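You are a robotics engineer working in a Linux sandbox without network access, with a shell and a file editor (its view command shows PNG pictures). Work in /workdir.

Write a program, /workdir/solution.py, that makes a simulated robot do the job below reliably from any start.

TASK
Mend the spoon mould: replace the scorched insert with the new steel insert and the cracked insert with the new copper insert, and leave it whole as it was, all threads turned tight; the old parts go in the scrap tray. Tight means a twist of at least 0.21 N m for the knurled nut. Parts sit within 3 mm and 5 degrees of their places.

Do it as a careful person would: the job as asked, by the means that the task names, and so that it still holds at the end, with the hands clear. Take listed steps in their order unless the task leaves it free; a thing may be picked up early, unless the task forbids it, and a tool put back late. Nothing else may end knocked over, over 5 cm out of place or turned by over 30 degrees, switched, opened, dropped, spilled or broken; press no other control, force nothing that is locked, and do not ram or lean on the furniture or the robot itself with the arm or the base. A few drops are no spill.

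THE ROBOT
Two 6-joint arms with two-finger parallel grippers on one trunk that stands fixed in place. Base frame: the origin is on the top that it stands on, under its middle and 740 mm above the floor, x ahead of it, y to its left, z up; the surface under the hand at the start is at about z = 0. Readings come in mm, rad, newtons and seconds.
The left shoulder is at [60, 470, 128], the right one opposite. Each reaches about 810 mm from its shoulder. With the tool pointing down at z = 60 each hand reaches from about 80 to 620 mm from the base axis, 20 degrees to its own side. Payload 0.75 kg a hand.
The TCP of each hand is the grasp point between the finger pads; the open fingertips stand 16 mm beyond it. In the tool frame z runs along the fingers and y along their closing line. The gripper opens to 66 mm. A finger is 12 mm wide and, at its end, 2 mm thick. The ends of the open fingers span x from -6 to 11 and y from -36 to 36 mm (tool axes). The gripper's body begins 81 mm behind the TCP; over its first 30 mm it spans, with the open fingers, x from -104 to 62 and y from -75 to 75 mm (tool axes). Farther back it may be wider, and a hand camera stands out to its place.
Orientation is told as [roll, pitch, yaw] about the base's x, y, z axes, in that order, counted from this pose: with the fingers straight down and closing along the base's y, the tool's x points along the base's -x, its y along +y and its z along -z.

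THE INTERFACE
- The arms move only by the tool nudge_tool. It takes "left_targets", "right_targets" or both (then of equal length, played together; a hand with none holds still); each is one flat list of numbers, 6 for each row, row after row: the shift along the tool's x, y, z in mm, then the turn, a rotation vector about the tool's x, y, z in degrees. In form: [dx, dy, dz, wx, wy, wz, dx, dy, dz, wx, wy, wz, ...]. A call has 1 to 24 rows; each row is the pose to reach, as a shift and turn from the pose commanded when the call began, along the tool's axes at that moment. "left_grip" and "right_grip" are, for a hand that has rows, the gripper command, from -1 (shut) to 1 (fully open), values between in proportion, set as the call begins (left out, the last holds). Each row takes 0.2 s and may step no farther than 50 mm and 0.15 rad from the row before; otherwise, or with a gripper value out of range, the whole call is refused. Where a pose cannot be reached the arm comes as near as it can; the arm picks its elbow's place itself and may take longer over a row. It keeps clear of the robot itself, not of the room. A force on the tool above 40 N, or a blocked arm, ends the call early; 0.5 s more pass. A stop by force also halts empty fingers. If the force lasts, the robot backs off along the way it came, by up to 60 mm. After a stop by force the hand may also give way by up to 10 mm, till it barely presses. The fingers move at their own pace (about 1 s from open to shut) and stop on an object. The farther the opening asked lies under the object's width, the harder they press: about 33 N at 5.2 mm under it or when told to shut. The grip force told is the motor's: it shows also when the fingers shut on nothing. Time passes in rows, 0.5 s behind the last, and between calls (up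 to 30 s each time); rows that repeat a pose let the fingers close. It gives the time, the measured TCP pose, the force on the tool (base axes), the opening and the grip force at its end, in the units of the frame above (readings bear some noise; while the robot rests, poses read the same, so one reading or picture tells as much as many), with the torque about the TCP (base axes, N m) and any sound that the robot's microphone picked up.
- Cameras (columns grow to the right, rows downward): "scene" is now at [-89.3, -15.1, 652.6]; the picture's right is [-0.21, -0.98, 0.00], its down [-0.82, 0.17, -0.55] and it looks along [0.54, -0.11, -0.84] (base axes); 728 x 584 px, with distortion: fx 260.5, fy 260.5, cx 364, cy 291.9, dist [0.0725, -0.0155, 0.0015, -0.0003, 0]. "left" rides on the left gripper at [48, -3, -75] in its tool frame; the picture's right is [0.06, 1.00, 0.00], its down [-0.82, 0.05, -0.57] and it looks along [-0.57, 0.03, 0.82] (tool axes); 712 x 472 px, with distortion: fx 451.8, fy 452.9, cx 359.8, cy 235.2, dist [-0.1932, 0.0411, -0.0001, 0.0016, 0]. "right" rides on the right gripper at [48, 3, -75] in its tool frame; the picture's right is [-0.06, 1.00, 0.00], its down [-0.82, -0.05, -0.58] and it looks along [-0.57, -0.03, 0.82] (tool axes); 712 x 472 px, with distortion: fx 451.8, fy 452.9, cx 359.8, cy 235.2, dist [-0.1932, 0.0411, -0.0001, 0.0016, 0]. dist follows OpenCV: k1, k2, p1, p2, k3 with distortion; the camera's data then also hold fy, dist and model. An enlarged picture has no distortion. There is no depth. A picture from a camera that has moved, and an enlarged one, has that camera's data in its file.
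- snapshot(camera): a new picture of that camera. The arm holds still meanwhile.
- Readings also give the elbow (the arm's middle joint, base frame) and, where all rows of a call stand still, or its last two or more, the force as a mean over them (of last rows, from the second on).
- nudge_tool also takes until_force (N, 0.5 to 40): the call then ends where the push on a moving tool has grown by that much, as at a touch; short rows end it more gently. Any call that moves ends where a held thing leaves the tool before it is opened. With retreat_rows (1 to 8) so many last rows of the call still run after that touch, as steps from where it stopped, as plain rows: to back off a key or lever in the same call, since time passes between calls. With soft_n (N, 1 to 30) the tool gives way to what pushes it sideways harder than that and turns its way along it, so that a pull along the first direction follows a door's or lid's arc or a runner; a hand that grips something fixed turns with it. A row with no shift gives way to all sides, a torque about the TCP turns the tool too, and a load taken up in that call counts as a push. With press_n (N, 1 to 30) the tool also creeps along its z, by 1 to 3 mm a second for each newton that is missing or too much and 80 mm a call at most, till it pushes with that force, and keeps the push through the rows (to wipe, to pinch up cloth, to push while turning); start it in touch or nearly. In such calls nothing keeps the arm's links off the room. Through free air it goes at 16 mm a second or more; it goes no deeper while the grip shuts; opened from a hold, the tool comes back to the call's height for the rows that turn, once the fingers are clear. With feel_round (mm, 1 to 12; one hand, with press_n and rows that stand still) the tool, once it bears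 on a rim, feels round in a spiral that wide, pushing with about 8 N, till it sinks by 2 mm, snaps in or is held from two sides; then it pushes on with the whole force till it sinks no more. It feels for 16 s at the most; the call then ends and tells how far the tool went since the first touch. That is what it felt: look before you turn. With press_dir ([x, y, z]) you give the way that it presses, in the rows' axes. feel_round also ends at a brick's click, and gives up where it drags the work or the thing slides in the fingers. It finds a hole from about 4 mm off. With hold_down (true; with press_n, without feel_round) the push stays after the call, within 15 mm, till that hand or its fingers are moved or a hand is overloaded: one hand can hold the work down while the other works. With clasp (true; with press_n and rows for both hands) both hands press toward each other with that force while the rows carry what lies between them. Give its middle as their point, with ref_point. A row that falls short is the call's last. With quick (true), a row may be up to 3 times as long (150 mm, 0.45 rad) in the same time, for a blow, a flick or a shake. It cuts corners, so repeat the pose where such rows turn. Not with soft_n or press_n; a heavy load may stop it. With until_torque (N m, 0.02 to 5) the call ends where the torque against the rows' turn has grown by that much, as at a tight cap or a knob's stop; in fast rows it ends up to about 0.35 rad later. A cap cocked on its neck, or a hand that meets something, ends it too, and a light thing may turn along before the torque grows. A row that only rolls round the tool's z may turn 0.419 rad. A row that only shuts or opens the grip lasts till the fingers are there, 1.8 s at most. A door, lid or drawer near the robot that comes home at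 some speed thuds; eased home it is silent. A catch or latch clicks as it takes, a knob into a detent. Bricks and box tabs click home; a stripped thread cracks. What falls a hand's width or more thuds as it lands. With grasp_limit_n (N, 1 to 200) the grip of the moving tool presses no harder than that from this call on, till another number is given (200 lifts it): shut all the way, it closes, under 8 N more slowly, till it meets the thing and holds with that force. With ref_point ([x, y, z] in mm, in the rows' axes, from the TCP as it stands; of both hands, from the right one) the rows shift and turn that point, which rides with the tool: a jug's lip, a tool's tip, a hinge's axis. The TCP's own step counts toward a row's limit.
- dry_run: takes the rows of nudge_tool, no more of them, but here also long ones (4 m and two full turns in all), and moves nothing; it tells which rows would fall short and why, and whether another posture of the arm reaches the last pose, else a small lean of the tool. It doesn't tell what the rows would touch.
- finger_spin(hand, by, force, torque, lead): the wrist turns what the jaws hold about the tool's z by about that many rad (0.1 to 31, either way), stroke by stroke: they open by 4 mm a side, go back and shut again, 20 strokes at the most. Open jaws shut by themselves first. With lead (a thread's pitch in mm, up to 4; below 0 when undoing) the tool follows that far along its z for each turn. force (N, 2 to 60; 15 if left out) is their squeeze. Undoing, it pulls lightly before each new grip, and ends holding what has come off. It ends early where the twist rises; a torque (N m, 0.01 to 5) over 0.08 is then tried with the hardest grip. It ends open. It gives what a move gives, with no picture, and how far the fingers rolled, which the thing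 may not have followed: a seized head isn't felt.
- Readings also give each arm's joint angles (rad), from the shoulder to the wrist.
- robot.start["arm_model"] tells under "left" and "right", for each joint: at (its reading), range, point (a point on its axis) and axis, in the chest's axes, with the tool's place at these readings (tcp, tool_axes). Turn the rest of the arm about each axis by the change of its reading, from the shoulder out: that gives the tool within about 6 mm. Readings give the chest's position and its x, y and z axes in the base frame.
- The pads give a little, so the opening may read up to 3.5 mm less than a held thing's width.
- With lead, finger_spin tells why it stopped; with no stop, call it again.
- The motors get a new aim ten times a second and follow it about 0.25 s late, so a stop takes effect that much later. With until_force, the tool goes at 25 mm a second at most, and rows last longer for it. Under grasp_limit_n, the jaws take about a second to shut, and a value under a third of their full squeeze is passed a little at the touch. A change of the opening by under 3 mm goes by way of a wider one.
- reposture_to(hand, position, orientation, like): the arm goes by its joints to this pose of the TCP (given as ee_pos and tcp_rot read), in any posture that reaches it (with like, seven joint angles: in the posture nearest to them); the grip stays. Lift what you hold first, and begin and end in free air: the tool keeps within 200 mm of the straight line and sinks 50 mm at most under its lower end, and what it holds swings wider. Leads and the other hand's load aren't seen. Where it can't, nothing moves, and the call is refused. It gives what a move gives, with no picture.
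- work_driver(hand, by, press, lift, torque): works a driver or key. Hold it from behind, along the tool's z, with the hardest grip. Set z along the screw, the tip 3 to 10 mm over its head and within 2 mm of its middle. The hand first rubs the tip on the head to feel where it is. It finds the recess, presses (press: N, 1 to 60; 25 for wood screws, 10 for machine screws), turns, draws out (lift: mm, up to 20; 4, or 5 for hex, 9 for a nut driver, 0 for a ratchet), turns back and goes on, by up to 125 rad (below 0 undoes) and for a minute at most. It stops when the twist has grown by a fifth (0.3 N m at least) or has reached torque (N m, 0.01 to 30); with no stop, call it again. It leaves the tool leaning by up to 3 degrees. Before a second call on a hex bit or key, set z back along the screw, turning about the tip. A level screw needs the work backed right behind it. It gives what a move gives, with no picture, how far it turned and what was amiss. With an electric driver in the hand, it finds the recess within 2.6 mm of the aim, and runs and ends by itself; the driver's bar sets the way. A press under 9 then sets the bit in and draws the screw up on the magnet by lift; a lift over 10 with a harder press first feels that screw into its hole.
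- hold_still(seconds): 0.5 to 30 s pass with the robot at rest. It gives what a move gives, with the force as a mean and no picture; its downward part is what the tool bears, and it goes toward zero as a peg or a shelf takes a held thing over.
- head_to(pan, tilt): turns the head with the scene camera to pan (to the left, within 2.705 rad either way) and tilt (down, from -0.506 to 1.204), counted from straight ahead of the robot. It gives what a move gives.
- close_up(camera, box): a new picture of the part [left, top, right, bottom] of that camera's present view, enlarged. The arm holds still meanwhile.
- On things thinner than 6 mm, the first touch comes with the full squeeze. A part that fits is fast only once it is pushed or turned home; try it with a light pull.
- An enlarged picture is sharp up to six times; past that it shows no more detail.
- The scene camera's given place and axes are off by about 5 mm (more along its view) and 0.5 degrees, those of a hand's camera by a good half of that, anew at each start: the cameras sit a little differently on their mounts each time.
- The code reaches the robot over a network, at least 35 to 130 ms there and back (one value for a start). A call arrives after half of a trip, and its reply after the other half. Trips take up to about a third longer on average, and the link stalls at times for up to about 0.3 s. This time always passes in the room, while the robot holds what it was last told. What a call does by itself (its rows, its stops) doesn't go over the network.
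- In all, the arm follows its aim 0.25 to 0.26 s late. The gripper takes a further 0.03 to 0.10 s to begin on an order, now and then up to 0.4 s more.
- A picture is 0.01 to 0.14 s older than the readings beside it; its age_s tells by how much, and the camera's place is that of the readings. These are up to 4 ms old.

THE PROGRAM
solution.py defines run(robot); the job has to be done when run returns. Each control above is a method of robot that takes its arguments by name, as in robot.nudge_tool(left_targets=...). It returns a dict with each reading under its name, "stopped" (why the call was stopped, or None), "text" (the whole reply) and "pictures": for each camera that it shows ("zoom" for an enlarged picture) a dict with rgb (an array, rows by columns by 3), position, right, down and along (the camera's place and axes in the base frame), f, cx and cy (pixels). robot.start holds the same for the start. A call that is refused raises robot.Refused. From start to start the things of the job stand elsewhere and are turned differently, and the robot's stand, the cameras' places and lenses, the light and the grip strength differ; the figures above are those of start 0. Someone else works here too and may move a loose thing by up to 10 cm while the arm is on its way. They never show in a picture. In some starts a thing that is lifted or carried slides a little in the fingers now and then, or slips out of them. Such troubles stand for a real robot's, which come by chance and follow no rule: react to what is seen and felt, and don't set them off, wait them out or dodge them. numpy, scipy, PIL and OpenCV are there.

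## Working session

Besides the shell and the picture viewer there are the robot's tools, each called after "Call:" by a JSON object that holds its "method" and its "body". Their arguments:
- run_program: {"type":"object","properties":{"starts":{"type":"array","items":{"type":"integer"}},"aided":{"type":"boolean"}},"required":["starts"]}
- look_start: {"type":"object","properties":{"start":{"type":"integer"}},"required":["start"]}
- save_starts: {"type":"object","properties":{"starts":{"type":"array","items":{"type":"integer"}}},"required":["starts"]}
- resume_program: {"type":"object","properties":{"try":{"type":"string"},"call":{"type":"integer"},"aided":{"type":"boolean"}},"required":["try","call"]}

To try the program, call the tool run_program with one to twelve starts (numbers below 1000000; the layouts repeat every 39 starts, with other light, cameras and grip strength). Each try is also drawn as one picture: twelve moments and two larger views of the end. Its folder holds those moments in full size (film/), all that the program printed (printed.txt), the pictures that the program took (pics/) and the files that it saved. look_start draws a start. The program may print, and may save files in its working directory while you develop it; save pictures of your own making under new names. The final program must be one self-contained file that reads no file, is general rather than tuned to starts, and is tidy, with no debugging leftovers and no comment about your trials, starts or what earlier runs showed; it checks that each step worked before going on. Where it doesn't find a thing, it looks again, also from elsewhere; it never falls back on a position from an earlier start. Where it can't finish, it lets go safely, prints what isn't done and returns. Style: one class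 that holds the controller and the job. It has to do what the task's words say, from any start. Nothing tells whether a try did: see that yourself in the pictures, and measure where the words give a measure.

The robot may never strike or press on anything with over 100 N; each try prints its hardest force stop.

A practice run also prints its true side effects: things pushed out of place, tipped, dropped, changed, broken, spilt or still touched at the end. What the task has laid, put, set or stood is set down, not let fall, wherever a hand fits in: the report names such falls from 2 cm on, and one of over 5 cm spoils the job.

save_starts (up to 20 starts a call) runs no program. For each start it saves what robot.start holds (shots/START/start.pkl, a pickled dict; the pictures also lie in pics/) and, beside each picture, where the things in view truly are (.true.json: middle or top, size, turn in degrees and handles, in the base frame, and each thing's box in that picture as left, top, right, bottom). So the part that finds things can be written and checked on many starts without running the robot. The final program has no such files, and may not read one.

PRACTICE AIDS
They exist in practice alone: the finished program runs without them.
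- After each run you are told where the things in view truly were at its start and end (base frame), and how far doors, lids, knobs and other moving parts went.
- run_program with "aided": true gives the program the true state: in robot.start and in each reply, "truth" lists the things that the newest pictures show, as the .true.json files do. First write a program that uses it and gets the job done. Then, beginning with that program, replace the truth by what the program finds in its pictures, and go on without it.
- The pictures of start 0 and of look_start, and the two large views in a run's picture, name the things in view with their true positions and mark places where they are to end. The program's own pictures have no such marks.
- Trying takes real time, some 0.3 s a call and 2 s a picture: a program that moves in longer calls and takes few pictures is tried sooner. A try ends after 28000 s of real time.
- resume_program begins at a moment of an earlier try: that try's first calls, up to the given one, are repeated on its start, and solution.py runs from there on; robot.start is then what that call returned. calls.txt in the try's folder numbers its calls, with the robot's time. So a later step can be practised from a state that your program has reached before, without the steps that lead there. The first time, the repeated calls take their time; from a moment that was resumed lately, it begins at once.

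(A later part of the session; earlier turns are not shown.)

```bash
cd /workdir && ls -la . src dev runs && cat src/a_vision.py
```

```text
.:
total 48
drwxr-xr-x  8 agent agent  4096 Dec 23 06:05 .
drwxr-xr-x 22 root  root   4096 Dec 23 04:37 ..
drwxr-xr-x  2 agent agent  4096 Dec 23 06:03 dev
drwxr-xr-x  2 agent agent  4096 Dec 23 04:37 pics
drwxr-xr-x 12 agent agent  4096 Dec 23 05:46 runs
drwxr-xr-x 22 agent agent  4096 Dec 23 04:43 shots
-rw-r--r--  1 agent agent 15014 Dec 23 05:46 solution.py
drwxr-xr-x  2 agent agent  4096 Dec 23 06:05 src
drwxr-xr-x  3 agent agent  4096 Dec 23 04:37 start0

dev:
total 16116
drwxr-xr-x 2 agent agent    4096 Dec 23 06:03 .
drwxr-xr-x 8 agent agent    4096 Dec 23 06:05 ..
-rw-r--r-- 1 agent agent    1980 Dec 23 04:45 base.py
-rw-r--r-- 1 agent agent    3842 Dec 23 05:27 ex.py
-rw-r--r-- 1 agent agent    3169 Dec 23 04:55 fing.py
-rw-r--r-- 1 agent agent  428072 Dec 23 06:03 g0.png
-rw-r--r-- 1 agent agent  391774 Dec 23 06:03 g1.png
-rw-r--r-- 1 agent agent  382366 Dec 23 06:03 g2.png
-rw-r--r-- 1 agent agent  379674 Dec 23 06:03 g3.png
-rw-r--r-- 1 agent agent    3072 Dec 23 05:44 geo.py
-rw-r--r-- 1 agent agent    1775 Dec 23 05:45 geo2.py
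-rw-r--r-- 1 agent agent    1275 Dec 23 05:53 id1.py
-rw-r--r-- 1 agent agent    1523 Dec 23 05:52 id2.py
-rw-r--r-- 1 agent agent    1572 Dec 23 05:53 id3.py
-rw-r--r-- 1 agent agent    1128 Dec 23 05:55 id4.py
-rw-r--r-- 1 agent agent     844 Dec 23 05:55 id5.py
-rw-r--r-- 1 agent agent    1895 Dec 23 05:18 kin.py
-rw-r--r-- 1 agent agent    1511 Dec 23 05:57 lay.py
-rw-r--r-- 1 agent agent 2276469 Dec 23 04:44 leaf.png
-rw-r--r-- 1 agent agent 1612313 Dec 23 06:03 m.png
-rw-r--r-- 1 agent agent 1584938 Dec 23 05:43 m1.png
-rwxr-xr-x 1 agent agent     104 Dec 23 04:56 mk.sh
-rw-r--r-- 1 agent agent     644 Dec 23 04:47 mont.py
-rw-r--r-- 1 agent agent  401187 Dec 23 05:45 o0.png
-rw-r--r-- 1 agent agent 1395854 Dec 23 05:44 o1.png
-rw-r--r-- 1 agent agent  552498 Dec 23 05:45 o2.png
-rw-r--r-- 1 agent agent 1320316 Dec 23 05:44 o4.png
-rw-r--r-- 1 agent agent 1401244 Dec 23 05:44 o6.png
-rw-r--r-- 1 agent agent 3418951 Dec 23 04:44 ov.png
-rw-r--r-- 1 agent agent  411091 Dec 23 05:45 p0.png
-rw-r--r-- 1 agent agent  434721 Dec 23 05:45 p1.png
-rw-r--r-- 1 agent agent    1244 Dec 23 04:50 t1.py
-rw-r--r-- 1 agent agent     686 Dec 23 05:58 top.py
-rw-r--r-- 1 agent agent    1468 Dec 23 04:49 vis0.py
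-rw-r--r-- 1 agent agent    6995 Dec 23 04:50 vis1.py

runs:
total 48
drwxr-xr-x 12 agent agent 4096 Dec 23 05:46 .
drwxr-xr-x  8 agent agent 4096 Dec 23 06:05 ..
drwxr-xr-x  4 agent agent 4096 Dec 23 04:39 001_start0
drwxr-xr-x  4 agent agent 4096 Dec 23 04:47 003_start0
drwxr-xr-x  4 agent agent 4096 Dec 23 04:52 004_start6
drwxr-xr-x  4 agent agent 4096 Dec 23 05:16 005_start6
drwxr-xr-x  4 agent agent 4096 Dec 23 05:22 006_start6
drwxr-xr-x  4 agent agent 4096 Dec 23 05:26 007_start6
drwxr-xr-x  4 agent agent 4096 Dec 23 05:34 008_start6
drwxr-xr-x  4 agent agent 4096 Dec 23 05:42 009_start6
drwxr-xr-x  4 agent agent 4096 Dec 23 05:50 010_start2
drwxr-xr-x  4 agent agent 4096 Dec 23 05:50 010_start6

src:
total 40
drwxr-xr-x 2 agent agent  4096 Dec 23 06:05 .
drwxr-xr-x 8 agent agent  4096 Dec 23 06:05 ..
-rw-r--r-- 1 agent agent 21326 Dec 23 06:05 a_vision.py
-rw-r--r-- 1 agent agent  4167 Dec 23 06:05 b_arm.py
"""Mends the spoon mould: opens it, changes both inserts and closes it again.

Lengths are in mm and poses are 4 x 4 matrices in the base frame. Things are found by fitting
wire models of them to the edges in the camera pictures. The mould is the reference: each look
at it corrects where the cameras and hands are taken to be.
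"""
from types import SimpleNamespace

import cv2
import numpy as np
from scipy.spatial.transform import Rotation

IDENTITY = np.eye(4)
DIRECTIONS = 12


# ---------------------------------------------------------------- poses

def pose(position=(0, 0, 0), rotation=IDENTITY[:3, :3]):
    result = np.eye(4)
    result[:3, :3], result[:3, 3] = rotation, position
    return result


def shift(x=0, y=0, z=0):
    return pose((x, y, z))


def turn(axis, degrees):
    return pose(rotation=Rotation.from_euler(axis, degrees, degrees=True).as_matrix())


def inverse(place):
    return pose(-place[:3, :3].T @ place[:3, 3], place[:3, :3].T)


def moved(place, points):
    return np.asarray(points, float) @ place[:3, :3].T + place[:3, 3]


def twists(vectors):
    """Poses from rows of shift and rotation vector."""
    result = np.tile(IDENTITY, (len(vectors), 1, 1))
    result[:, :3, :3] = Rotation.from_rotvec(vectors[:, 3:]).as_matrix()
    result[:, :3, 3] = vectors[:, :3]
    return result


def rotation_vector(place):
    return Rotation.from_matrix(place[:3, :3]).as_rotvec()


def difference(goal, place):
    """Shift and rotation vector from a pose to a goal, in the axes that both are given in."""
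    return np.r_[goal[:3, 3] - place[:3, 3], rotation_vector(goal @ inverse(place))]


def yaw_of(place):
    return np.degrees(np.arctan2(place[1, 0], place[0, 0]))


def tilt_of(place):
    return np.degrees(np.arccos(np.clip(place[2, 2], -1, 1)))


def level(place, z):
    """The same place and heading, lying flat at height z."""
    return shift(place[0, 3], place[1, 3], z) @ turn("z", yaw_of(place))


# ---------------------------------------------------------------- wire models

def polyline(corners, z, closed=True):
    points = [(x, y, z) for x, y in corners]
    return list(zip(points, points[1:] + points[:1] if closed else points[1:]))


def rectangle(length, width, x=0):
    return [(x + i * length / 2, j * width / 2) for i, j in ((-1, -1), (1, -1), (1, 1), (-1, 1))]


def circle(radius, x=0, sides=24):
    angles = np.arange(sides) * 2 * np.pi / sides
    return list(zip(x + radius * np.cos(angles), radius * np.sin(angles)))


def prism(corners, low, high):
    uprights = [((x, y, low), (x, y, high)) for x, y in corners]
    return polyline(corners, low) + polyline(corners, high) + uprights


def model(lines, boxes=(), posts=(), drums=()):
    """Points and directions along the edges of a thing, and the solids that can hide edges.

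    Boxes are (length, width, low, high, x, y). Drums and posts are upright cylinders given as
    (radius, low, high, x); of a post the outline counts as an edge as well.
    """
    points, steps = [], []
    for start, end in np.array(lines, float):
        count = max(1, round(np.linalg.norm(end - start) / 1.2))
        points.append(start + np.outer((np.arange(count) + 0.5) / count, end - start))
        steps.append(np.tile((end - start) / count, (count, 1)))
    return SimpleNamespace(points=np.vstack(points), steps=np.vstack(steps), boxes=boxes,
                           posts=posts, cylinders=[*posts, *drums])


def bolster_model():
    lines = prism(rectangle(250, 90), 0, 21) + prism(rectangle(180, 63), 21, 29)
    for side in (-1, 1):
        lines += polyline(rectangle(73.6, 44, 43 * side), 29)
        lines += polyline(circle(4, 102 * side, 12), 21) + polyline(circle(3, 102 * side, 12), 79.5)
    return model(lines, boxes=[(250, 90, 0, 21, 0, 0), (180, 63, 21, 29, 0, 0)],
                 posts=[(4, 21, 78.5, -102), (4, 21, 78.5, 102)])


def insert_model():
    """The spoon's bowl lies toward +x."""
    angles = np.radians(np.linspace(-147.4, 147.4, 30))
    cavity = [*zip(5.3 + 20.5 * np.cos(angles), 13 * np.sin(angles)), (-26, 4.5), (-26, -4.5)]
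    lines = prism(rectangle(72, 42), 0, 7) + prism(rectangle(64, 34), 7, 23) + polyline(cavity, 23)
    return model(lines, boxes=[(72, 42, 0, 7, 0, 0), (64, 34, 7, 23, 0, 0)])


def frame_model():
    lines, boxes = prism(rectangle(240, 56), 0, 16), [(20.3, 56, 0, 16, 0, 0)]
    for side in (-1, 1):
        lines += prism(rectangle(65.7, 36.1, 43 * side), 0, 16)
        lines += polyline(circle(4.75, 102 * side, 16), 16)
        boxes += [(44.15, 56, 0, 16, 97.925 * side, 0), (240, 9.95, 0, 16, 0, 23.025 * side)]
    return model(lines, boxes)


def plate_model():
    lines = prism(rectangle(240, 56), 0, 16)
    for radius, z in ((21, 16), (21, 19.7), (11, 19.7), (11, 25), (6, 25)):
        lines += polyline(circle(radius, sides=36), z)
    for side in (-1, 1):
        lines += polyline(circle(4.75, 102 * side, 16), 16)
    return model(lines, [(240, 56, 0, 16, 0, 0)], posts=[(21, 16, 19.7, 0), (11, 19.7, 25, 0)])


def nut_model(sides):
    """With twelve sides the flats face x and y; more sides stand for a nut of unknown turn."""
    radius = 15 if sides == 12 else 14.7
    rim = moved(turn("z", 15), [(x, y, 0) for x, y in circle(radius, sides=sides)])[:, :2]
    lines = polyline(rim, 5) + polyline(rim, 17) + polyline(circle(4.3, sides=16), 17)
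    return model(lines, drums=[(14.4, 5, 17, 0)])


def tray_model():
    lines, boxes = [], []
    for side in (-1, 1):
        for inset, z in ((0, 30), (3, 30), (0, 0)):
            x, y = side * (65 - inset), side * (85 - inset)
            lines += [((x, -73, z), (x, 73, z)), ((-53, y, z), (53, y, z))]
        boxes += [(3, 170, 0, 30, 63.5 * side, 0), (130, 3, 0, 30, 0, 83.5 * side)]
    return model(lines, boxes + [(130, 170, 0, 4, 0, 0)])


def fingers_model():
    """Edges of the wide open fingers that the hand camera sees, in the tool frame."""
    lines = []
    for side in (-1, 1):
        lines += [((7.7, 33.15 * side, 16.15), (-0.7, 33.0 * side, 16.25)),
                  ((-1.8, 33.1 * side, 15.0), (-19.1, 37.0 * side, -45)),
                  ((8.6, 35.9 * side, 15.3), (17.2, 51.5 * side, -25))]
    return model(lines)


BOLSTER, INSERT, FRAME, PLATE = bolster_model(), insert_model(), frame_model(), plate_model()
NUT, ROUND_NUT, TRAY, FINGERS = nut_model(12), nut_model(36), tray_model(), fingers_model()
BOARD = model(polyline(rectangle(620, 190), 6))


def hides(shape, points, eye):
    """Which points the solids of a shape hide from the eye, all in the shape's frame."""
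    skin = 0.15
    rays = eye - points
    rays[np.abs(rays) < 1e-9] = 1e-9
    hidden = np.zeros(len(points), bool)
    for length, width, low, high, x, y in shape.boxes:
        near = ([x - length / 2 + skin, y - width / 2 + skin, low] - points) / rays
        far = ([x + length / 2 - skin, y + width / 2 - skin, high - skin] - points) / rays
        hidden |= (np.maximum(np.minimum(near, far).max(1), 1e-4)
                   < np.minimum(np.maximum(near, far).min(1), 1))
    for radius, low, high, x in shape.cylinders:
        offset = points[:, :2] - [x, 0]
        a, b = (rays[:, :2] ** 2).sum(1), (offset * rays[:, :2]).sum(1)
        root = np.sqrt(np.maximum(b * b - a * ((offset ** 2).sum(1) - (radius - skin) ** 2), 0))
        near, far = (low - points[:, 2]) / rays[:, 2], (high - skin - points[:, 2]) / rays[:, 2]
        enter = np.maximum((-b - root) / a, np.minimum(near, far))
        leave = np.minimum((root - b) / a, np.maximum(near, far))
        hidden |= np.maximum(enter, 1e-4) < np.minimum(leave, 1)
    return hidden


def visible_edges(pieces, eye, screens=()):
    """Edge points and directions of placed shapes that neither they nor the screens hide."""
    points, steps = [], []
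    for shape, place in pieces:
        points.append(moved(place, shape.points))
        steps.append(shape.steps @ place[:3, :3].T)
        for radius, low, high, x in shape.posts:
            toward = moved(inverse(place), eye)[:2] - [x, 0]
            spread = np.arccos(min(1, radius / np.linalg.norm(toward)))
            for angle in np.arctan2(toward[1], toward[0]) + np.array([-spread, spread]):
                side = [(x + radius * np.cos(angle), radius * np.sin(angle), z)
                        for z in np.arange(low + 0.5, high)]
                points.append(moved(place, side))
                steps.append(np.tile(place[:3, 2], (len(side), 1)))
    points, steps = np.vstack(points), np.vstack(steps)
    for shape, place in [*pieces, *screens]:
        seen = ~hides(shape, moved(inverse(place), points), moved(inverse(place), eye))
        points, steps = points[seen], steps[seen]
    return points, steps


# ---------------------------------------------------------------- pictures

def make_view(picture):
    axes = np.array([picture["right"], picture["down"], picture["along"]]).T
    height, width = picture["rgb"].shape[:2]
    return SimpleNamespace(
        rgb=picture["rgb"], width=width, height=height, masked=np.zeros((height, width), bool),
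        focal=np.array([picture["f"], picture.get("fy", picture["f"])]),
        centre=np.array([picture["cx"], picture["cy"]]),
        lens=np.array(picture.get("dist", np.zeros(5)), float),
        pose=pose(picture["position"], Rotation.from_matrix(axes).as_matrix()))


def project(view, points):
    """Pixels of points given in the camera's frame."""
    depth = np.maximum(points[..., 2], 1.0)
    x, y = points[..., 0] / depth, points[..., 1] / depth
    k1, k2, p1, p2, k3 = view.lens
    r2 = np.minimum(x * x + y * y, 2.5)
    gain = 1 + r2 * (k1 + r2 * (k2 + r2 * k3))
    return np.stack([x * gain + 2 * p1 * x * y + p2 * (r2 + 2 * x * x),
                     y * gain + p1 * (r2 + 2 * y * y) + 2 * p2 * x * y], -1) * view.focal + view.centre


def pixels_of(view, points):
    return project(view, moved(inverse(view.pose), points))


def on_plane(view, pixels, z):
    """Where pixels of an undistorted picture lie on the level plane at height z."""
    rays = np.c_[(pixels - view.centre) / view.focal, np.ones(len(pixels))] @ view.pose[:3, :3].T
    return view.pose[:2, 3] + rays[:, :2] * (z - view.pose[2, 3]) / np.minimum(rays[:, 2:], -1e-3)


def mask_fingers(view, mount, opening):
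    outline = np.array([(-23.8, 6.4, -45), (-12.6, 3.3, -14.4), (-1.4, 0.1, 16.2), (8.5, 0.1, 16.2),
                        (8.5, 2.2, 16.2), (12.6, 11, -4.4), (16.8, 19.9, -25)])
    mask = np.zeros(view.masked.shape, np.uint8)
    for side in (-1, 1):
        pixels = project(view, moved(inverse(mount), (outline + [0, opening / 2, 0]) * [1, side, 1]))
        border = view.width / 2 + side * (view.width / 2 + 50)
        corners = np.vstack([pixels, (border, pixels[-1, 1] - 15), (border, view.height + 50)])
        cv2.fillPoly(mask, [np.round(corners).astype(np.int32)], 1)
    view.masked = cv2.dilate(mask, np.ones((7, 7), np.uint8)) > 0


def find_edges(view):
    """Adds the picture's edge points and, by direction, a map of the one nearest to each pixel."""
    image = cv2.GaussianBlur(255 * (view.rgb.astype(np.float32) / 255) ** 0.7, (0, 0), 1.0)
    gx, gy = cv2.Scharr(image, cv2.CV_32F, 1, 0) / 32, cv2.Scharr(image, cv2.CV_32F, 0, 1) / 32
    xx, xy, yy = (gx * gx).sum(2), (gx * gy).sum(2), (gy * gy).sum(2)
    slope = np.sqrt(((xx + yy) / 2 + np.hypot((xx - yy) / 2, xy)) / 3)
    xx, xy, yy = (cv2.GaussianBlur(part, (0, 0), 1.0) for part in (xx, xy, yy))
    angle = 0.5 * np.arctan2(2 * xy, xx - yy)
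    nx, ny = np.cos(angle), np.sin(angle)
    rows, columns = np.indices(slope.shape, np.float32)
    behind, ahead = (cv2.remap(slope, columns + side * nx, rows + side * ny, cv2.INTER_LINEAR,
                               borderMode=cv2.BORDER_REPLICATE) for side in (-1, 1))
    floor = max(1.1, 3 * np.median(slope))
    ridge = (slope > floor) & (slope >= ahead) & (slope > behind) & ~view.masked
    _, labels, stats, _ = cv2.connectedComponentsWithStats(ridge.astype(np.uint8))
    ridge &= stats[labels, cv2.CC_STAT_AREA] >= 6
    rows, columns = np.nonzero(ridge)
    peak = 0.5 * (behind - ahead)[ridge] / ((behind + ahead - 2 * slope)[ridge] - 1e-6)
    view.normals = np.c_[nx[ridge], ny[ridge]]
    view.edges = np.c_[columns, rows] + peak[:, None] * view.normals
    view.strength = np.sqrt(np.minimum(slope[ridge] / (4 * floor), 1))
    view.nearest = np.zeros((DIRECTIONS, *slope.shape), np.int32)
    for index in range(DIRECTIONS):
        off = (angle[ridge] - index * np.pi / DIRECTIONS + np.pi / 2) % np.pi - np.pi / 2
        chosen = np.flatnonzero(np.abs(off) < np.radians(18))
        if len(chosen):
            seeds = np.ones(slope.shape, np.uint8)
            seeds[rows[chosen], columns[chosen]] = 0
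            _, labels = cv2.distanceTransformWithLabels(seeds, cv2.DIST_L2, 5,
                                                        labelType=cv2.DIST_LABEL_PIXEL)
            view.nearest[index] = chosen[np.clip(labels - 1, 0, len(chosen) - 1)]
    return view


def colour_mask(view, colour):
    hue, saturation, value = cv2.split(cv2.cvtColor(cv2.blur(view.rgb, (3, 3)), cv2.COLOR_RGB2HSV))
    if colour == "black":
        return value < 0.5 * np.median(value)
    if colour == "grey":
        return saturation < 60
    low, high, least = {"blue": (96, 124, 90), "green": (55, 92, 55), "red": (-10, 8, 120),
                        "orange": (5, 24, 65)}[colour]
    return ((hue.astype(int) - low) % 180 <= high - low) & (saturation > least) & (value > 25)


def colour_share(view, colour, place, size):
    """How much of the top face of a box of that size has the colour."""
    grid = np.mgrid[-0.45:0.45:19j, -0.45:0.45:9j].reshape(2, -1).T
    pixels = pixels_of(view, moved(place, np.c_[grid, np.ones(len(grid))] * size)).round().astype(int)
    columns, rows = np.clip(pixels, 0, [view.width - 1, view.height - 1]).T
    return colour_mask(view, colour)[rows, columns].mean()


# ---------------------------------------------------------------- fitting models to pictures

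def direction_index(vectors):
    angles = np.arctan2(vectors[..., 1], vectors[..., 0])
    return np.round(angles * DIRECTIONS / np.pi).astype(int) % DIRECTIONS


def thin_out(view, points, steps, count, margin):
    """At most about so many of the edge points, spread evenly over the picture."""
    pixels = project(view, points)
    lengths = np.linalg.norm(project(view, points + steps) - pixels, axis=1)
    inside = (pixels > -margin) & (pixels < np.array([view.width, view.height]) + margin)
    run = np.cumsum(lengths * (inside.all(1) & (points[:, 2] > 20)))
    keep = np.diff(np.floor(np.r_[0, run] / max(2, run.max(initial=0) / count))) > 0
    return points[keep], steps[keep]


def match(view, motions, points, steps):
    """Pairs the edge points, after each of the motions, with like edges of the picture."""
    rotations = motions[:, :3, :3].transpose(0, 2, 1)
    points = points @ rotations + motions[:, None, :3, 3]
    pixels = project(view, points)
    along = project(view, points + 0.2 * steps @ rotations) - pixels
    along /= np.linalg.norm(along, axis=-1, keepdims=True) + 1e-12
    across = np.stack([-along[..., 1], along[..., 0]], -1)
    columns = np.clip(np.round(pixels[..., 0]).astype(int), 0, view.width - 1)
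    rows = np.clip(np.round(pixels[..., 1]).astype(int), 0, view.height - 1)
    seen = ((columns > 2) & (columns < view.width - 3) & (rows > 2) & (rows < view.height - 3)
            & ~view.masked[rows, columns])
    partner = view.nearest[direction_index(across), rows, columns]
    offset = view.edges[partner] - pixels
    miss = (offset * across).sum(-1)
    distance2 = miss ** 2 + np.maximum(np.abs((offset * along).sum(-1)) - 1, 0) ** 2
    return SimpleNamespace(points=points, pixels=pixels, across=across, miss=miss, seen=seen,
                           distance2=distance2, weight=view.strength[partner] * seen)


def fit(view, pieces, pivot, spread, screens=(), tries=2000):
    """The motion that best lays placed shapes onto the picture's edges, and its score (0 to 1).

    The motion is expected to be of the size of spread: three shifts along, and three turns in
    degrees about, the axes of the pivot. Screens are placed shapes that may hide the pieces.
    """
    to_camera = inverse(view.pose)
    axes = to_camera @ pivot
    spread = np.r_[spread[:3], np.radians(spread[3:])]

    def motions(guesses):
        return axes @ twists(guesses * spread) @ inverse(axes)

    def edges(guess, count, margin):
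        motion = view.pose @ motions(guess[None])[0] @ to_camera
        points, steps = visible_edges([(shape, motion @ place) for shape, place in pieces],
                                      view.pose[:3, 3], screens)
        back = to_camera @ inverse(motion)
        return thin_out(view, moved(back, points), steps @ back[:3, :3].T, count, margin)

    def agreement(pairs, width):
        seen = pairs.seen.sum(1)
        total = (pairs.weight * np.exp(-pairs.distance2 / (2 * width ** 2))).sum(1)
        return total / np.maximum(seen, max(20, 0.7 * np.median(seen)))

    def improve(guesses, points, steps, widths):
        for width in widths:
            pairs = match(view, motions(guesses), points, steps)
            slopes = np.stack([((project(view, pairs.points + 0.01 * axis) - pairs.pixels)
                                * pairs.across).sum(-1) * 100 for axis in axes[:3, :3].T], -1)
            levers = (pairs.points - axes[:3, 3]) @ axes[:3, :3] - (guesses * spread)[:, None, :3]
            jacobian = np.concatenate([slopes, np.cross(levers, slopes)], -1) * spread
            weight = pairs.weight / (width + pairs.distance2 / width) ** 2 * min(1, 80 / len(points))
            weighted = (jacobian * weight[..., None]).transpose(0, 2, 1)
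            pull = weighted @ pairs.miss[..., None] - guesses[..., None]
            guesses = guesses + np.linalg.solve(weighted @ jacobian + np.eye(6), pull)[..., 0]
        scores = agreement(pairs, 1.3)
        best = np.argmax(scores - 0.002 * (guesses ** 2).sum(1))
        return guesses[best], scores[best]

    points, steps = edges(np.zeros(6), 320, 40)
    if len(points) < 20 or not len(view.edges):
        return IDENTITY, 0.0
    guesses = np.random.default_rng(0).normal(size=(tries, 6))
    guesses[0] = 0
    rough = np.concatenate([agreement(match(view, motions(batch), points[::2], steps[::2]), 5)
                            for batch in np.array_split(guesses, 1 + tries // 1000)])
    guesses = guesses[np.r_[0, np.argsort(-rough)[:min(30, tries // 20)]]]
    guess, _ = improve(guesses, points, steps, (6, 5, 4, 3, 3, 2.5, 2, 2, 1.5, 1.5, 1.2, 1.2))
    points, steps = edges(guess, 1200, 40)
    if len(points) < 20:
        return IDENTITY, 0.0
    guess, score = improve(guess[None], points, steps, (2, 1.5, 1.2, 1, 1, 0.8, 0.8, 0.8))
    return view.pose @ motions(guess[None])[0] @ to_camera, score


def sweep(view, shape, top, floor, colour, count):
    """Rough poses, best first, of a shape that lies flat near the height floor.

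    Its edges at the height top are slid and turned over those edges of the picture that border
    on the colour.
    """
    on_top = np.abs(shape.points[:, 2] - top) < 0.1
    every = max(1, on_top.sum() // 70)
    points, steps = shape.points[on_top][::every], shape.steps[on_top][::every]
    radius = np.linalg.norm(points[:, :2], axis=1).max()
    cell = max(1.5, radius / 50)
    near = cv2.dilate(colour_mask(view, colour).astype(np.uint8), np.ones((7, 7), np.uint8))
    chosen = near[tuple(np.clip(view.edges.astype(int), 0, None).T[::-1])] > 0
    spots = on_plane(view, view.edges, floor + top)
    along = on_plane(view, view.edges + view.normals[:, ::-1] * [1, -1], floor + top) - spots
    chosen &= (spots > [-100, -620]).all(1) & (spots < [620, 520]).all(1)
    if not chosen.any():
        return []
    spots, directions = spots[chosen], direction_index(along[chosen])
    border = int(radius / cell) + 2
    origin = spots.min(0) - border * cell
    cells = np.round((spots - origin) / cell).astype(int)
    size = cells.max(0) + border + 1
    closeness = []
    for index in range(DIRECTIONS):
        seeds = np.ones(size, np.uint8)
        seeds[tuple(cells[(directions - index + 1) % DIRECTIONS <= 2].T)] = 0
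        closeness.append(np.exp(-np.minimum(cv2.distanceTransform(seeds, cv2.DIST_L2, 3), 9) ** 2 / 3))
    inner = size - 2 * border
    best, best_yaw = np.zeros(inner, np.float32), np.zeros(inner)
    for yaw in np.arange(0, 360 if shape is INSERT else 180, np.degrees(2 * cell / radius)):
        rotation = turn("z", yaw)
        corners = np.round(moved(rotation, points)[:, :2] / cell).astype(int) + border
        total = np.zeros(inner, np.float32)
        for (i, j), index in zip(corners, direction_index(moved(rotation, steps))):
            total += closeness[index][i:i + inner[0], j:j + inner[1]]
        best_yaw[total > best] = yaw
        best = np.maximum(best, total)
    found = []
    for _ in range(count):
        i, j = np.unravel_index(np.argmax(best), best.shape)
        if best[i, j] < 0.3 * len(points):
            break
        found.append(shift(*(origin + (np.array([i, j]) + border) * cell), floor)
                     @ turn("z", best_yaw[i, j]))
        cv2.circle(best, (int(j), int(i)), int(20 / cell), 0, -1)
    return found
```

```bash
cd /workdir && cat src/b_arm.py && cat dev/mk.sh && cat dev/base.py && cat dev/vis0.py && cat dev/mont.py
```

```text
# ---------------------------------------------------------------- the arms

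JOINTS = [0, 1, 3, 4, 5, 6]
SLACK = np.array([2.7, 15.5, 6.0, 2.0, 2.8, 3.2]) / 1000
ROLL_LIMIT = 2.92
HAND_LENGTH, WRIST_REACH = 200, 588
POINTING_DOWN = turn("y", 180)
FROM_ABOVE = turn("x", 180)


def make_arm(side, start):
    """An arm's kinematics, with room for what is learnt about it while it works."""
    links, chest = start["arm_model"][side], np.array(start["chest position"])
    axes = np.array(links["axis"])[JOINTS]
    sign = 1 if side == "left" else -1
    camera = np.array([[0.0598 * sign, 0.9982, 0], [-0.8169, 0.0489 * sign, -0.5746],
                       [-0.5736, 0.0343 * sign, 0.8184]]).T
    pivots = np.array(links["point"])[JOINTS] + chest
    tool_axes = Rotation.from_matrix(np.array(links["tool_axes"]).T).as_matrix()
    return SimpleNamespace(
        side=side, zero=np.array(links["at"])[JOINTS], limits=np.array(links["range"])[JOINTS],
        axes=axes / np.linalg.norm(axes, axis=1)[:, None], pivots=pivots, shoulder=pivots[1],
        tool=pose(links["tcp"] + chest, tool_axes),
        mount=pose((47.65, -2.9 * sign, -75.6), Rotation.from_matrix(camera).as_matrix()),
        rest=shift(300, 440 * sign, 220) @ POINTING_DOWN,
        aim=None, sag=np.zeros(6), slack=SLACK.copy(), heading=np.zeros(6),
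        offset=np.zeros(3), lean=IDENTITY, sighted=False, held=None, in_hand=None)


def forward(arm, angles):
    """The tool's pose and its Jacobian at these joint angles."""
    rotations = Rotation.from_rotvec(arm.axes * (angles - arm.zero)[:, None]).as_matrix()
    place, axes, pivots = IDENTITY, [], []
    for axis, pivot, rotation in zip(arm.axes, arm.pivots, rotations):
        axes.append(place[:3, :3] @ axis)
        pivots.append(moved(place, pivot))
        place = place @ pose(pivot - rotation @ pivot, rotation)
    place = place @ arm.tool
    return place, np.hstack([np.cross(axes, place[:3, 3] - np.array(pivots)), axes]).T


def solve(arm, goal, angles):
    """The joint angles near the given ones that bring the tool to the goal."""
    for _ in range(40):
        place, jacobian = forward(arm, angles)
        step = np.linalg.lstsq(jacobian, difference(goal, place), rcond=None)[0]
        angles = angles + step * min(1, 0.4 / (np.abs(step).max() + 1e-12))
        if np.abs(step).max() < 1e-5:
            break
    return angles


def posture(arm, goal):
    """Joint angles for a goal, with the elbow up and the wrist's roll within half a turn."""
    toward = goal[:2, 3] - arm.shoulder[:2]
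    bearing = np.arctan2(toward[1], toward[0])
    roll = (np.radians(yaw_of(goal)) - bearing) % (2 * np.pi) - np.pi
    seed = np.array([bearing * arm.axes[0, 2], 0.3, 1.5, 0, 1.3, roll * np.sign(arm.axes[5, 2])])
    angles = solve(arm, goal, seed)
    angles[5] = (angles[5] + np.pi) % (2 * np.pi) - np.pi
    return angles


def leaned(arm, goal):
    """The goal, with the tool leaning outward as far as the arm needs to reach it."""
    for _ in range(40):
        toward = arm.shoulder - moved(goal, (0, 0, -HAND_LENGTH))
        if np.linalg.norm(toward) < WRIST_REACH:
            break
        axis = np.cross(toward, goal[:3, 2])
        lean = Rotation.from_rotvec(axis / np.linalg.norm(axis) * 0.01).as_matrix()
        goal = pose(goal[:3, 3], lean @ goal[:3, :3])
    return goal


def distance_from(arm, place):
    return np.linalg.norm(place[:2, 3] - arm.shoulder[:2])


def hand_outline(opening):
    """Points on the outside of the gripper, in the tool frame."""
    fingers = [(x, opening / 2 + 2 + 0.43 * (16 - z), z) for x in (-6, 11) for z in (16, 6, -6, -20)]
    points = np.array(fingers + [(x, opening / 2 + 42, -30) for x in (-25, 25)]
                      + [(-35, 75, -81), (35, 75, -81), (62, 20, -66), (-80, 25, -81), (-125, 25, -81)])
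    return np.vstack([points, points * [1, -1, 1]])


def gap(points, place, half):
    """Level distance of points from a rectangle of that half size; below zero within it."""
    beyond = np.abs((points[..., :2] - place[:2, 3]) @ place[:2, :2]) - half
    return np.linalg.norm(np.maximum(beyond, 0), axis=-1) + np.minimum(beyond.max(-1), 0)
#!/bin/bash
cd /workdir/dev; (cat base.py vis0.py; tail -n +2 vis1.py; cat ex.py; cat) > ../solution.py
import pickle, time
import numpy as np
from scipy.spatial.transform import Rotation as Rot
R0=np.diag([-1.,1,-1])
def rpy2R(r): return Rot.from_euler('xyz',r).as_matrix()@R0
def R2rpy(R): return Rot.from_matrix(R@R0).as_euler('xyz')
def down(yaw,pitch=0,roll=0):
    # yaw deg; pitch about tool y, roll about tool x
    return Rot.from_euler('z',yaw,degrees=True).as_matrix()@R0@Rot.from_euler('yx',[pitch,roll],degrees=True).as_matrix()
class X:
    def __init__(s,robot):
        s.r=robot; s.last=dict(robot.start); s.log=[]
    def call(s,name,**k):
        t=time.time()
        r=getattr(s.r,name)(**k)
        s.last.update({a:b for a,b in r.items()})
        s.log.append((name,k,{a:b for a,b in r.items() if a!='pictures'},{c:{a:b for a,b in p.items() if a!='rgb'} for c,p in r.get('pictures',{}).items()}))
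        s.dt=time.time()-t
        return r
    def pose(s,h): return np.array(s.last[h+'_ee_pos']),rpy2R(s.last[h+'_tcp_rot'])
    def show(s,h,tag=''):
        l=s.last
        print(len(s.log),tag,l['clock'],l[h+'_ee_pos'],np.round(np.degrees(l[h+'_tcp_rot']),1),'F',l[h+'_wrist_force'],'T',l[h+'_ft_torque'],'w',l[h+'_width'],l[h+'_grasp_force'],l['stopped'])
    def move(s,h,p,R=None,step=30,astep=0.12,hold=0,**k):
        p0,Rc=s.pose(h)
        if R is None: R=Rc
        d=Rc.T@(np.array(p)-p0); w=Rot.from_matrix(Rc.T@R).as_rotvec()
        n=int(max(1,np.ceil(np.linalg.norm(d)/step),np.ceil(np.linalg.norm(w)/astep)))
        if n+hold>24:
            f=0.5
            s.move(h,p0+Rc@d*f,Rc@Rot.from_rotvec(w*f).as_matrix(),step,astep,**k)
            return s.move(h,p,R,step,astep,hold,**k)
        rows=[]
        for i in list(range(1,n+1))+[n]*hold:
            rows+=list(d*i/n)+list(np.degrees(w)*i/n)
        return s.call('nudge_tool',**{h+'_targets':[float(x) for x in rows]},**k)
    def save(s,n='log.pkl'): pickle.dump((s.r.start,s.log),open(n,'wb'))
    def thing(s,name,i=0): return [t for t in s.last['truth'] if t['name']==name][i]
import numpy as np, cv2, json, pickle
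from scipy.spatial.transform import Rotation as Rot
def pose(p,R=np.eye(3)):
    T=np.eye(4);T[:3,:3]=R;T[:3,3]=p;return T
def rz(deg): return Rot.from_euler('z',deg,degrees=True).as_matrix()
def inv(T): return pose(-T[:3,:3].T@T[:3,3],T[:3,:3].T)
def app(T,P): return P@T[:3,:3].T+T[:3,3]
def twist(v): return pose(v[:3],Rot.from_rotvec(v[3:]).as_matrix())
class View:
    def __init__(s,pic):
        s.rgb=pic['rgb'];s.h,s.w=s.rgb.shape[:2]
        s.f=pic['f'];s.fy=pic.get('fy',pic['f']);s.cx=pic['cx'];s.cy=pic['cy'];s.dist=np.array(pic.get('dist',[0]*5),float)
        U,_,Vt=np.linalg.svd(np.array([pic['right'],pic['down'],pic['along']]).T)
        s.T=pose(pic['position'],U@Vt)
        s.img=cv2.GaussianBlur(s.rgb.astype(np.float32),(0,0),0.7)
        s.mask=np.zeros((s.h,s.w),bool)
    def proj(s,Pc):
        z=np.maximum(Pc[...,2],1.);x=Pc[...,0]/z;y=Pc[...,1]/z
        k1,k2,p1,p2,k3=s.dist;r2=np.minimum(x*x+y*y,2.5);g=1+r2*(k1+r2*(k2+r2*k3))
        return np.stack([s.f*(x*g+2*p1*x*y+p2*(r2+2*x*x))+s.cx,s.fy*(y*g+p1*(r2+2*y*y)+2*p2*x*y)+s.cy],-1)
    def rays(s,uv):
        K=np.array([[s.f,0,s.cx],[0,s.fy,s.cy],[0,0,1]])
        xy=cv2.undistortPointsIter(np.array(uv,float).reshape(-1,1,2),K,s.dist,None,None,(3,30,1e-8)).reshape(-1,2)
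        return np.c_[xy,np.ones(len(xy))]
def load(path):
    d=json.load(open(path.replace('.png','.json')));d['rgb']=cv2.imread(path)[:,:,::-1].copy();return View(d)
import sys
from PIL import Image, ImageDraw
def mont(files,out,cols=3,scale=1.0):
    ims=[Image.open(f).convert('RGB') for f in files]
    w=int(max(i.width for i in ims)*scale);h=int(max(i.height for i in ims)*scale)
    W=Image.new('RGB',(w*cols,h*((len(ims)+cols-1)//cols)))
    for i,(im,f) in enumerate(zip(ims,files)):
        im=im.resize((int(im.width*scale),int(im.height*scale)),Image.LANCZOS)
        ImageDraw.Draw(im).text((4,4),f.split('/')[-1],fill=(255,0,255))
        W.paste(im,((i%cols)*w,(i//cols)*h))
    W.save(out)
if __name__=='__main__':
    mont(sys.argv[3:],'/workdir/dev/m.png',int(sys.argv[1]),float(sys.argv[2]))
```

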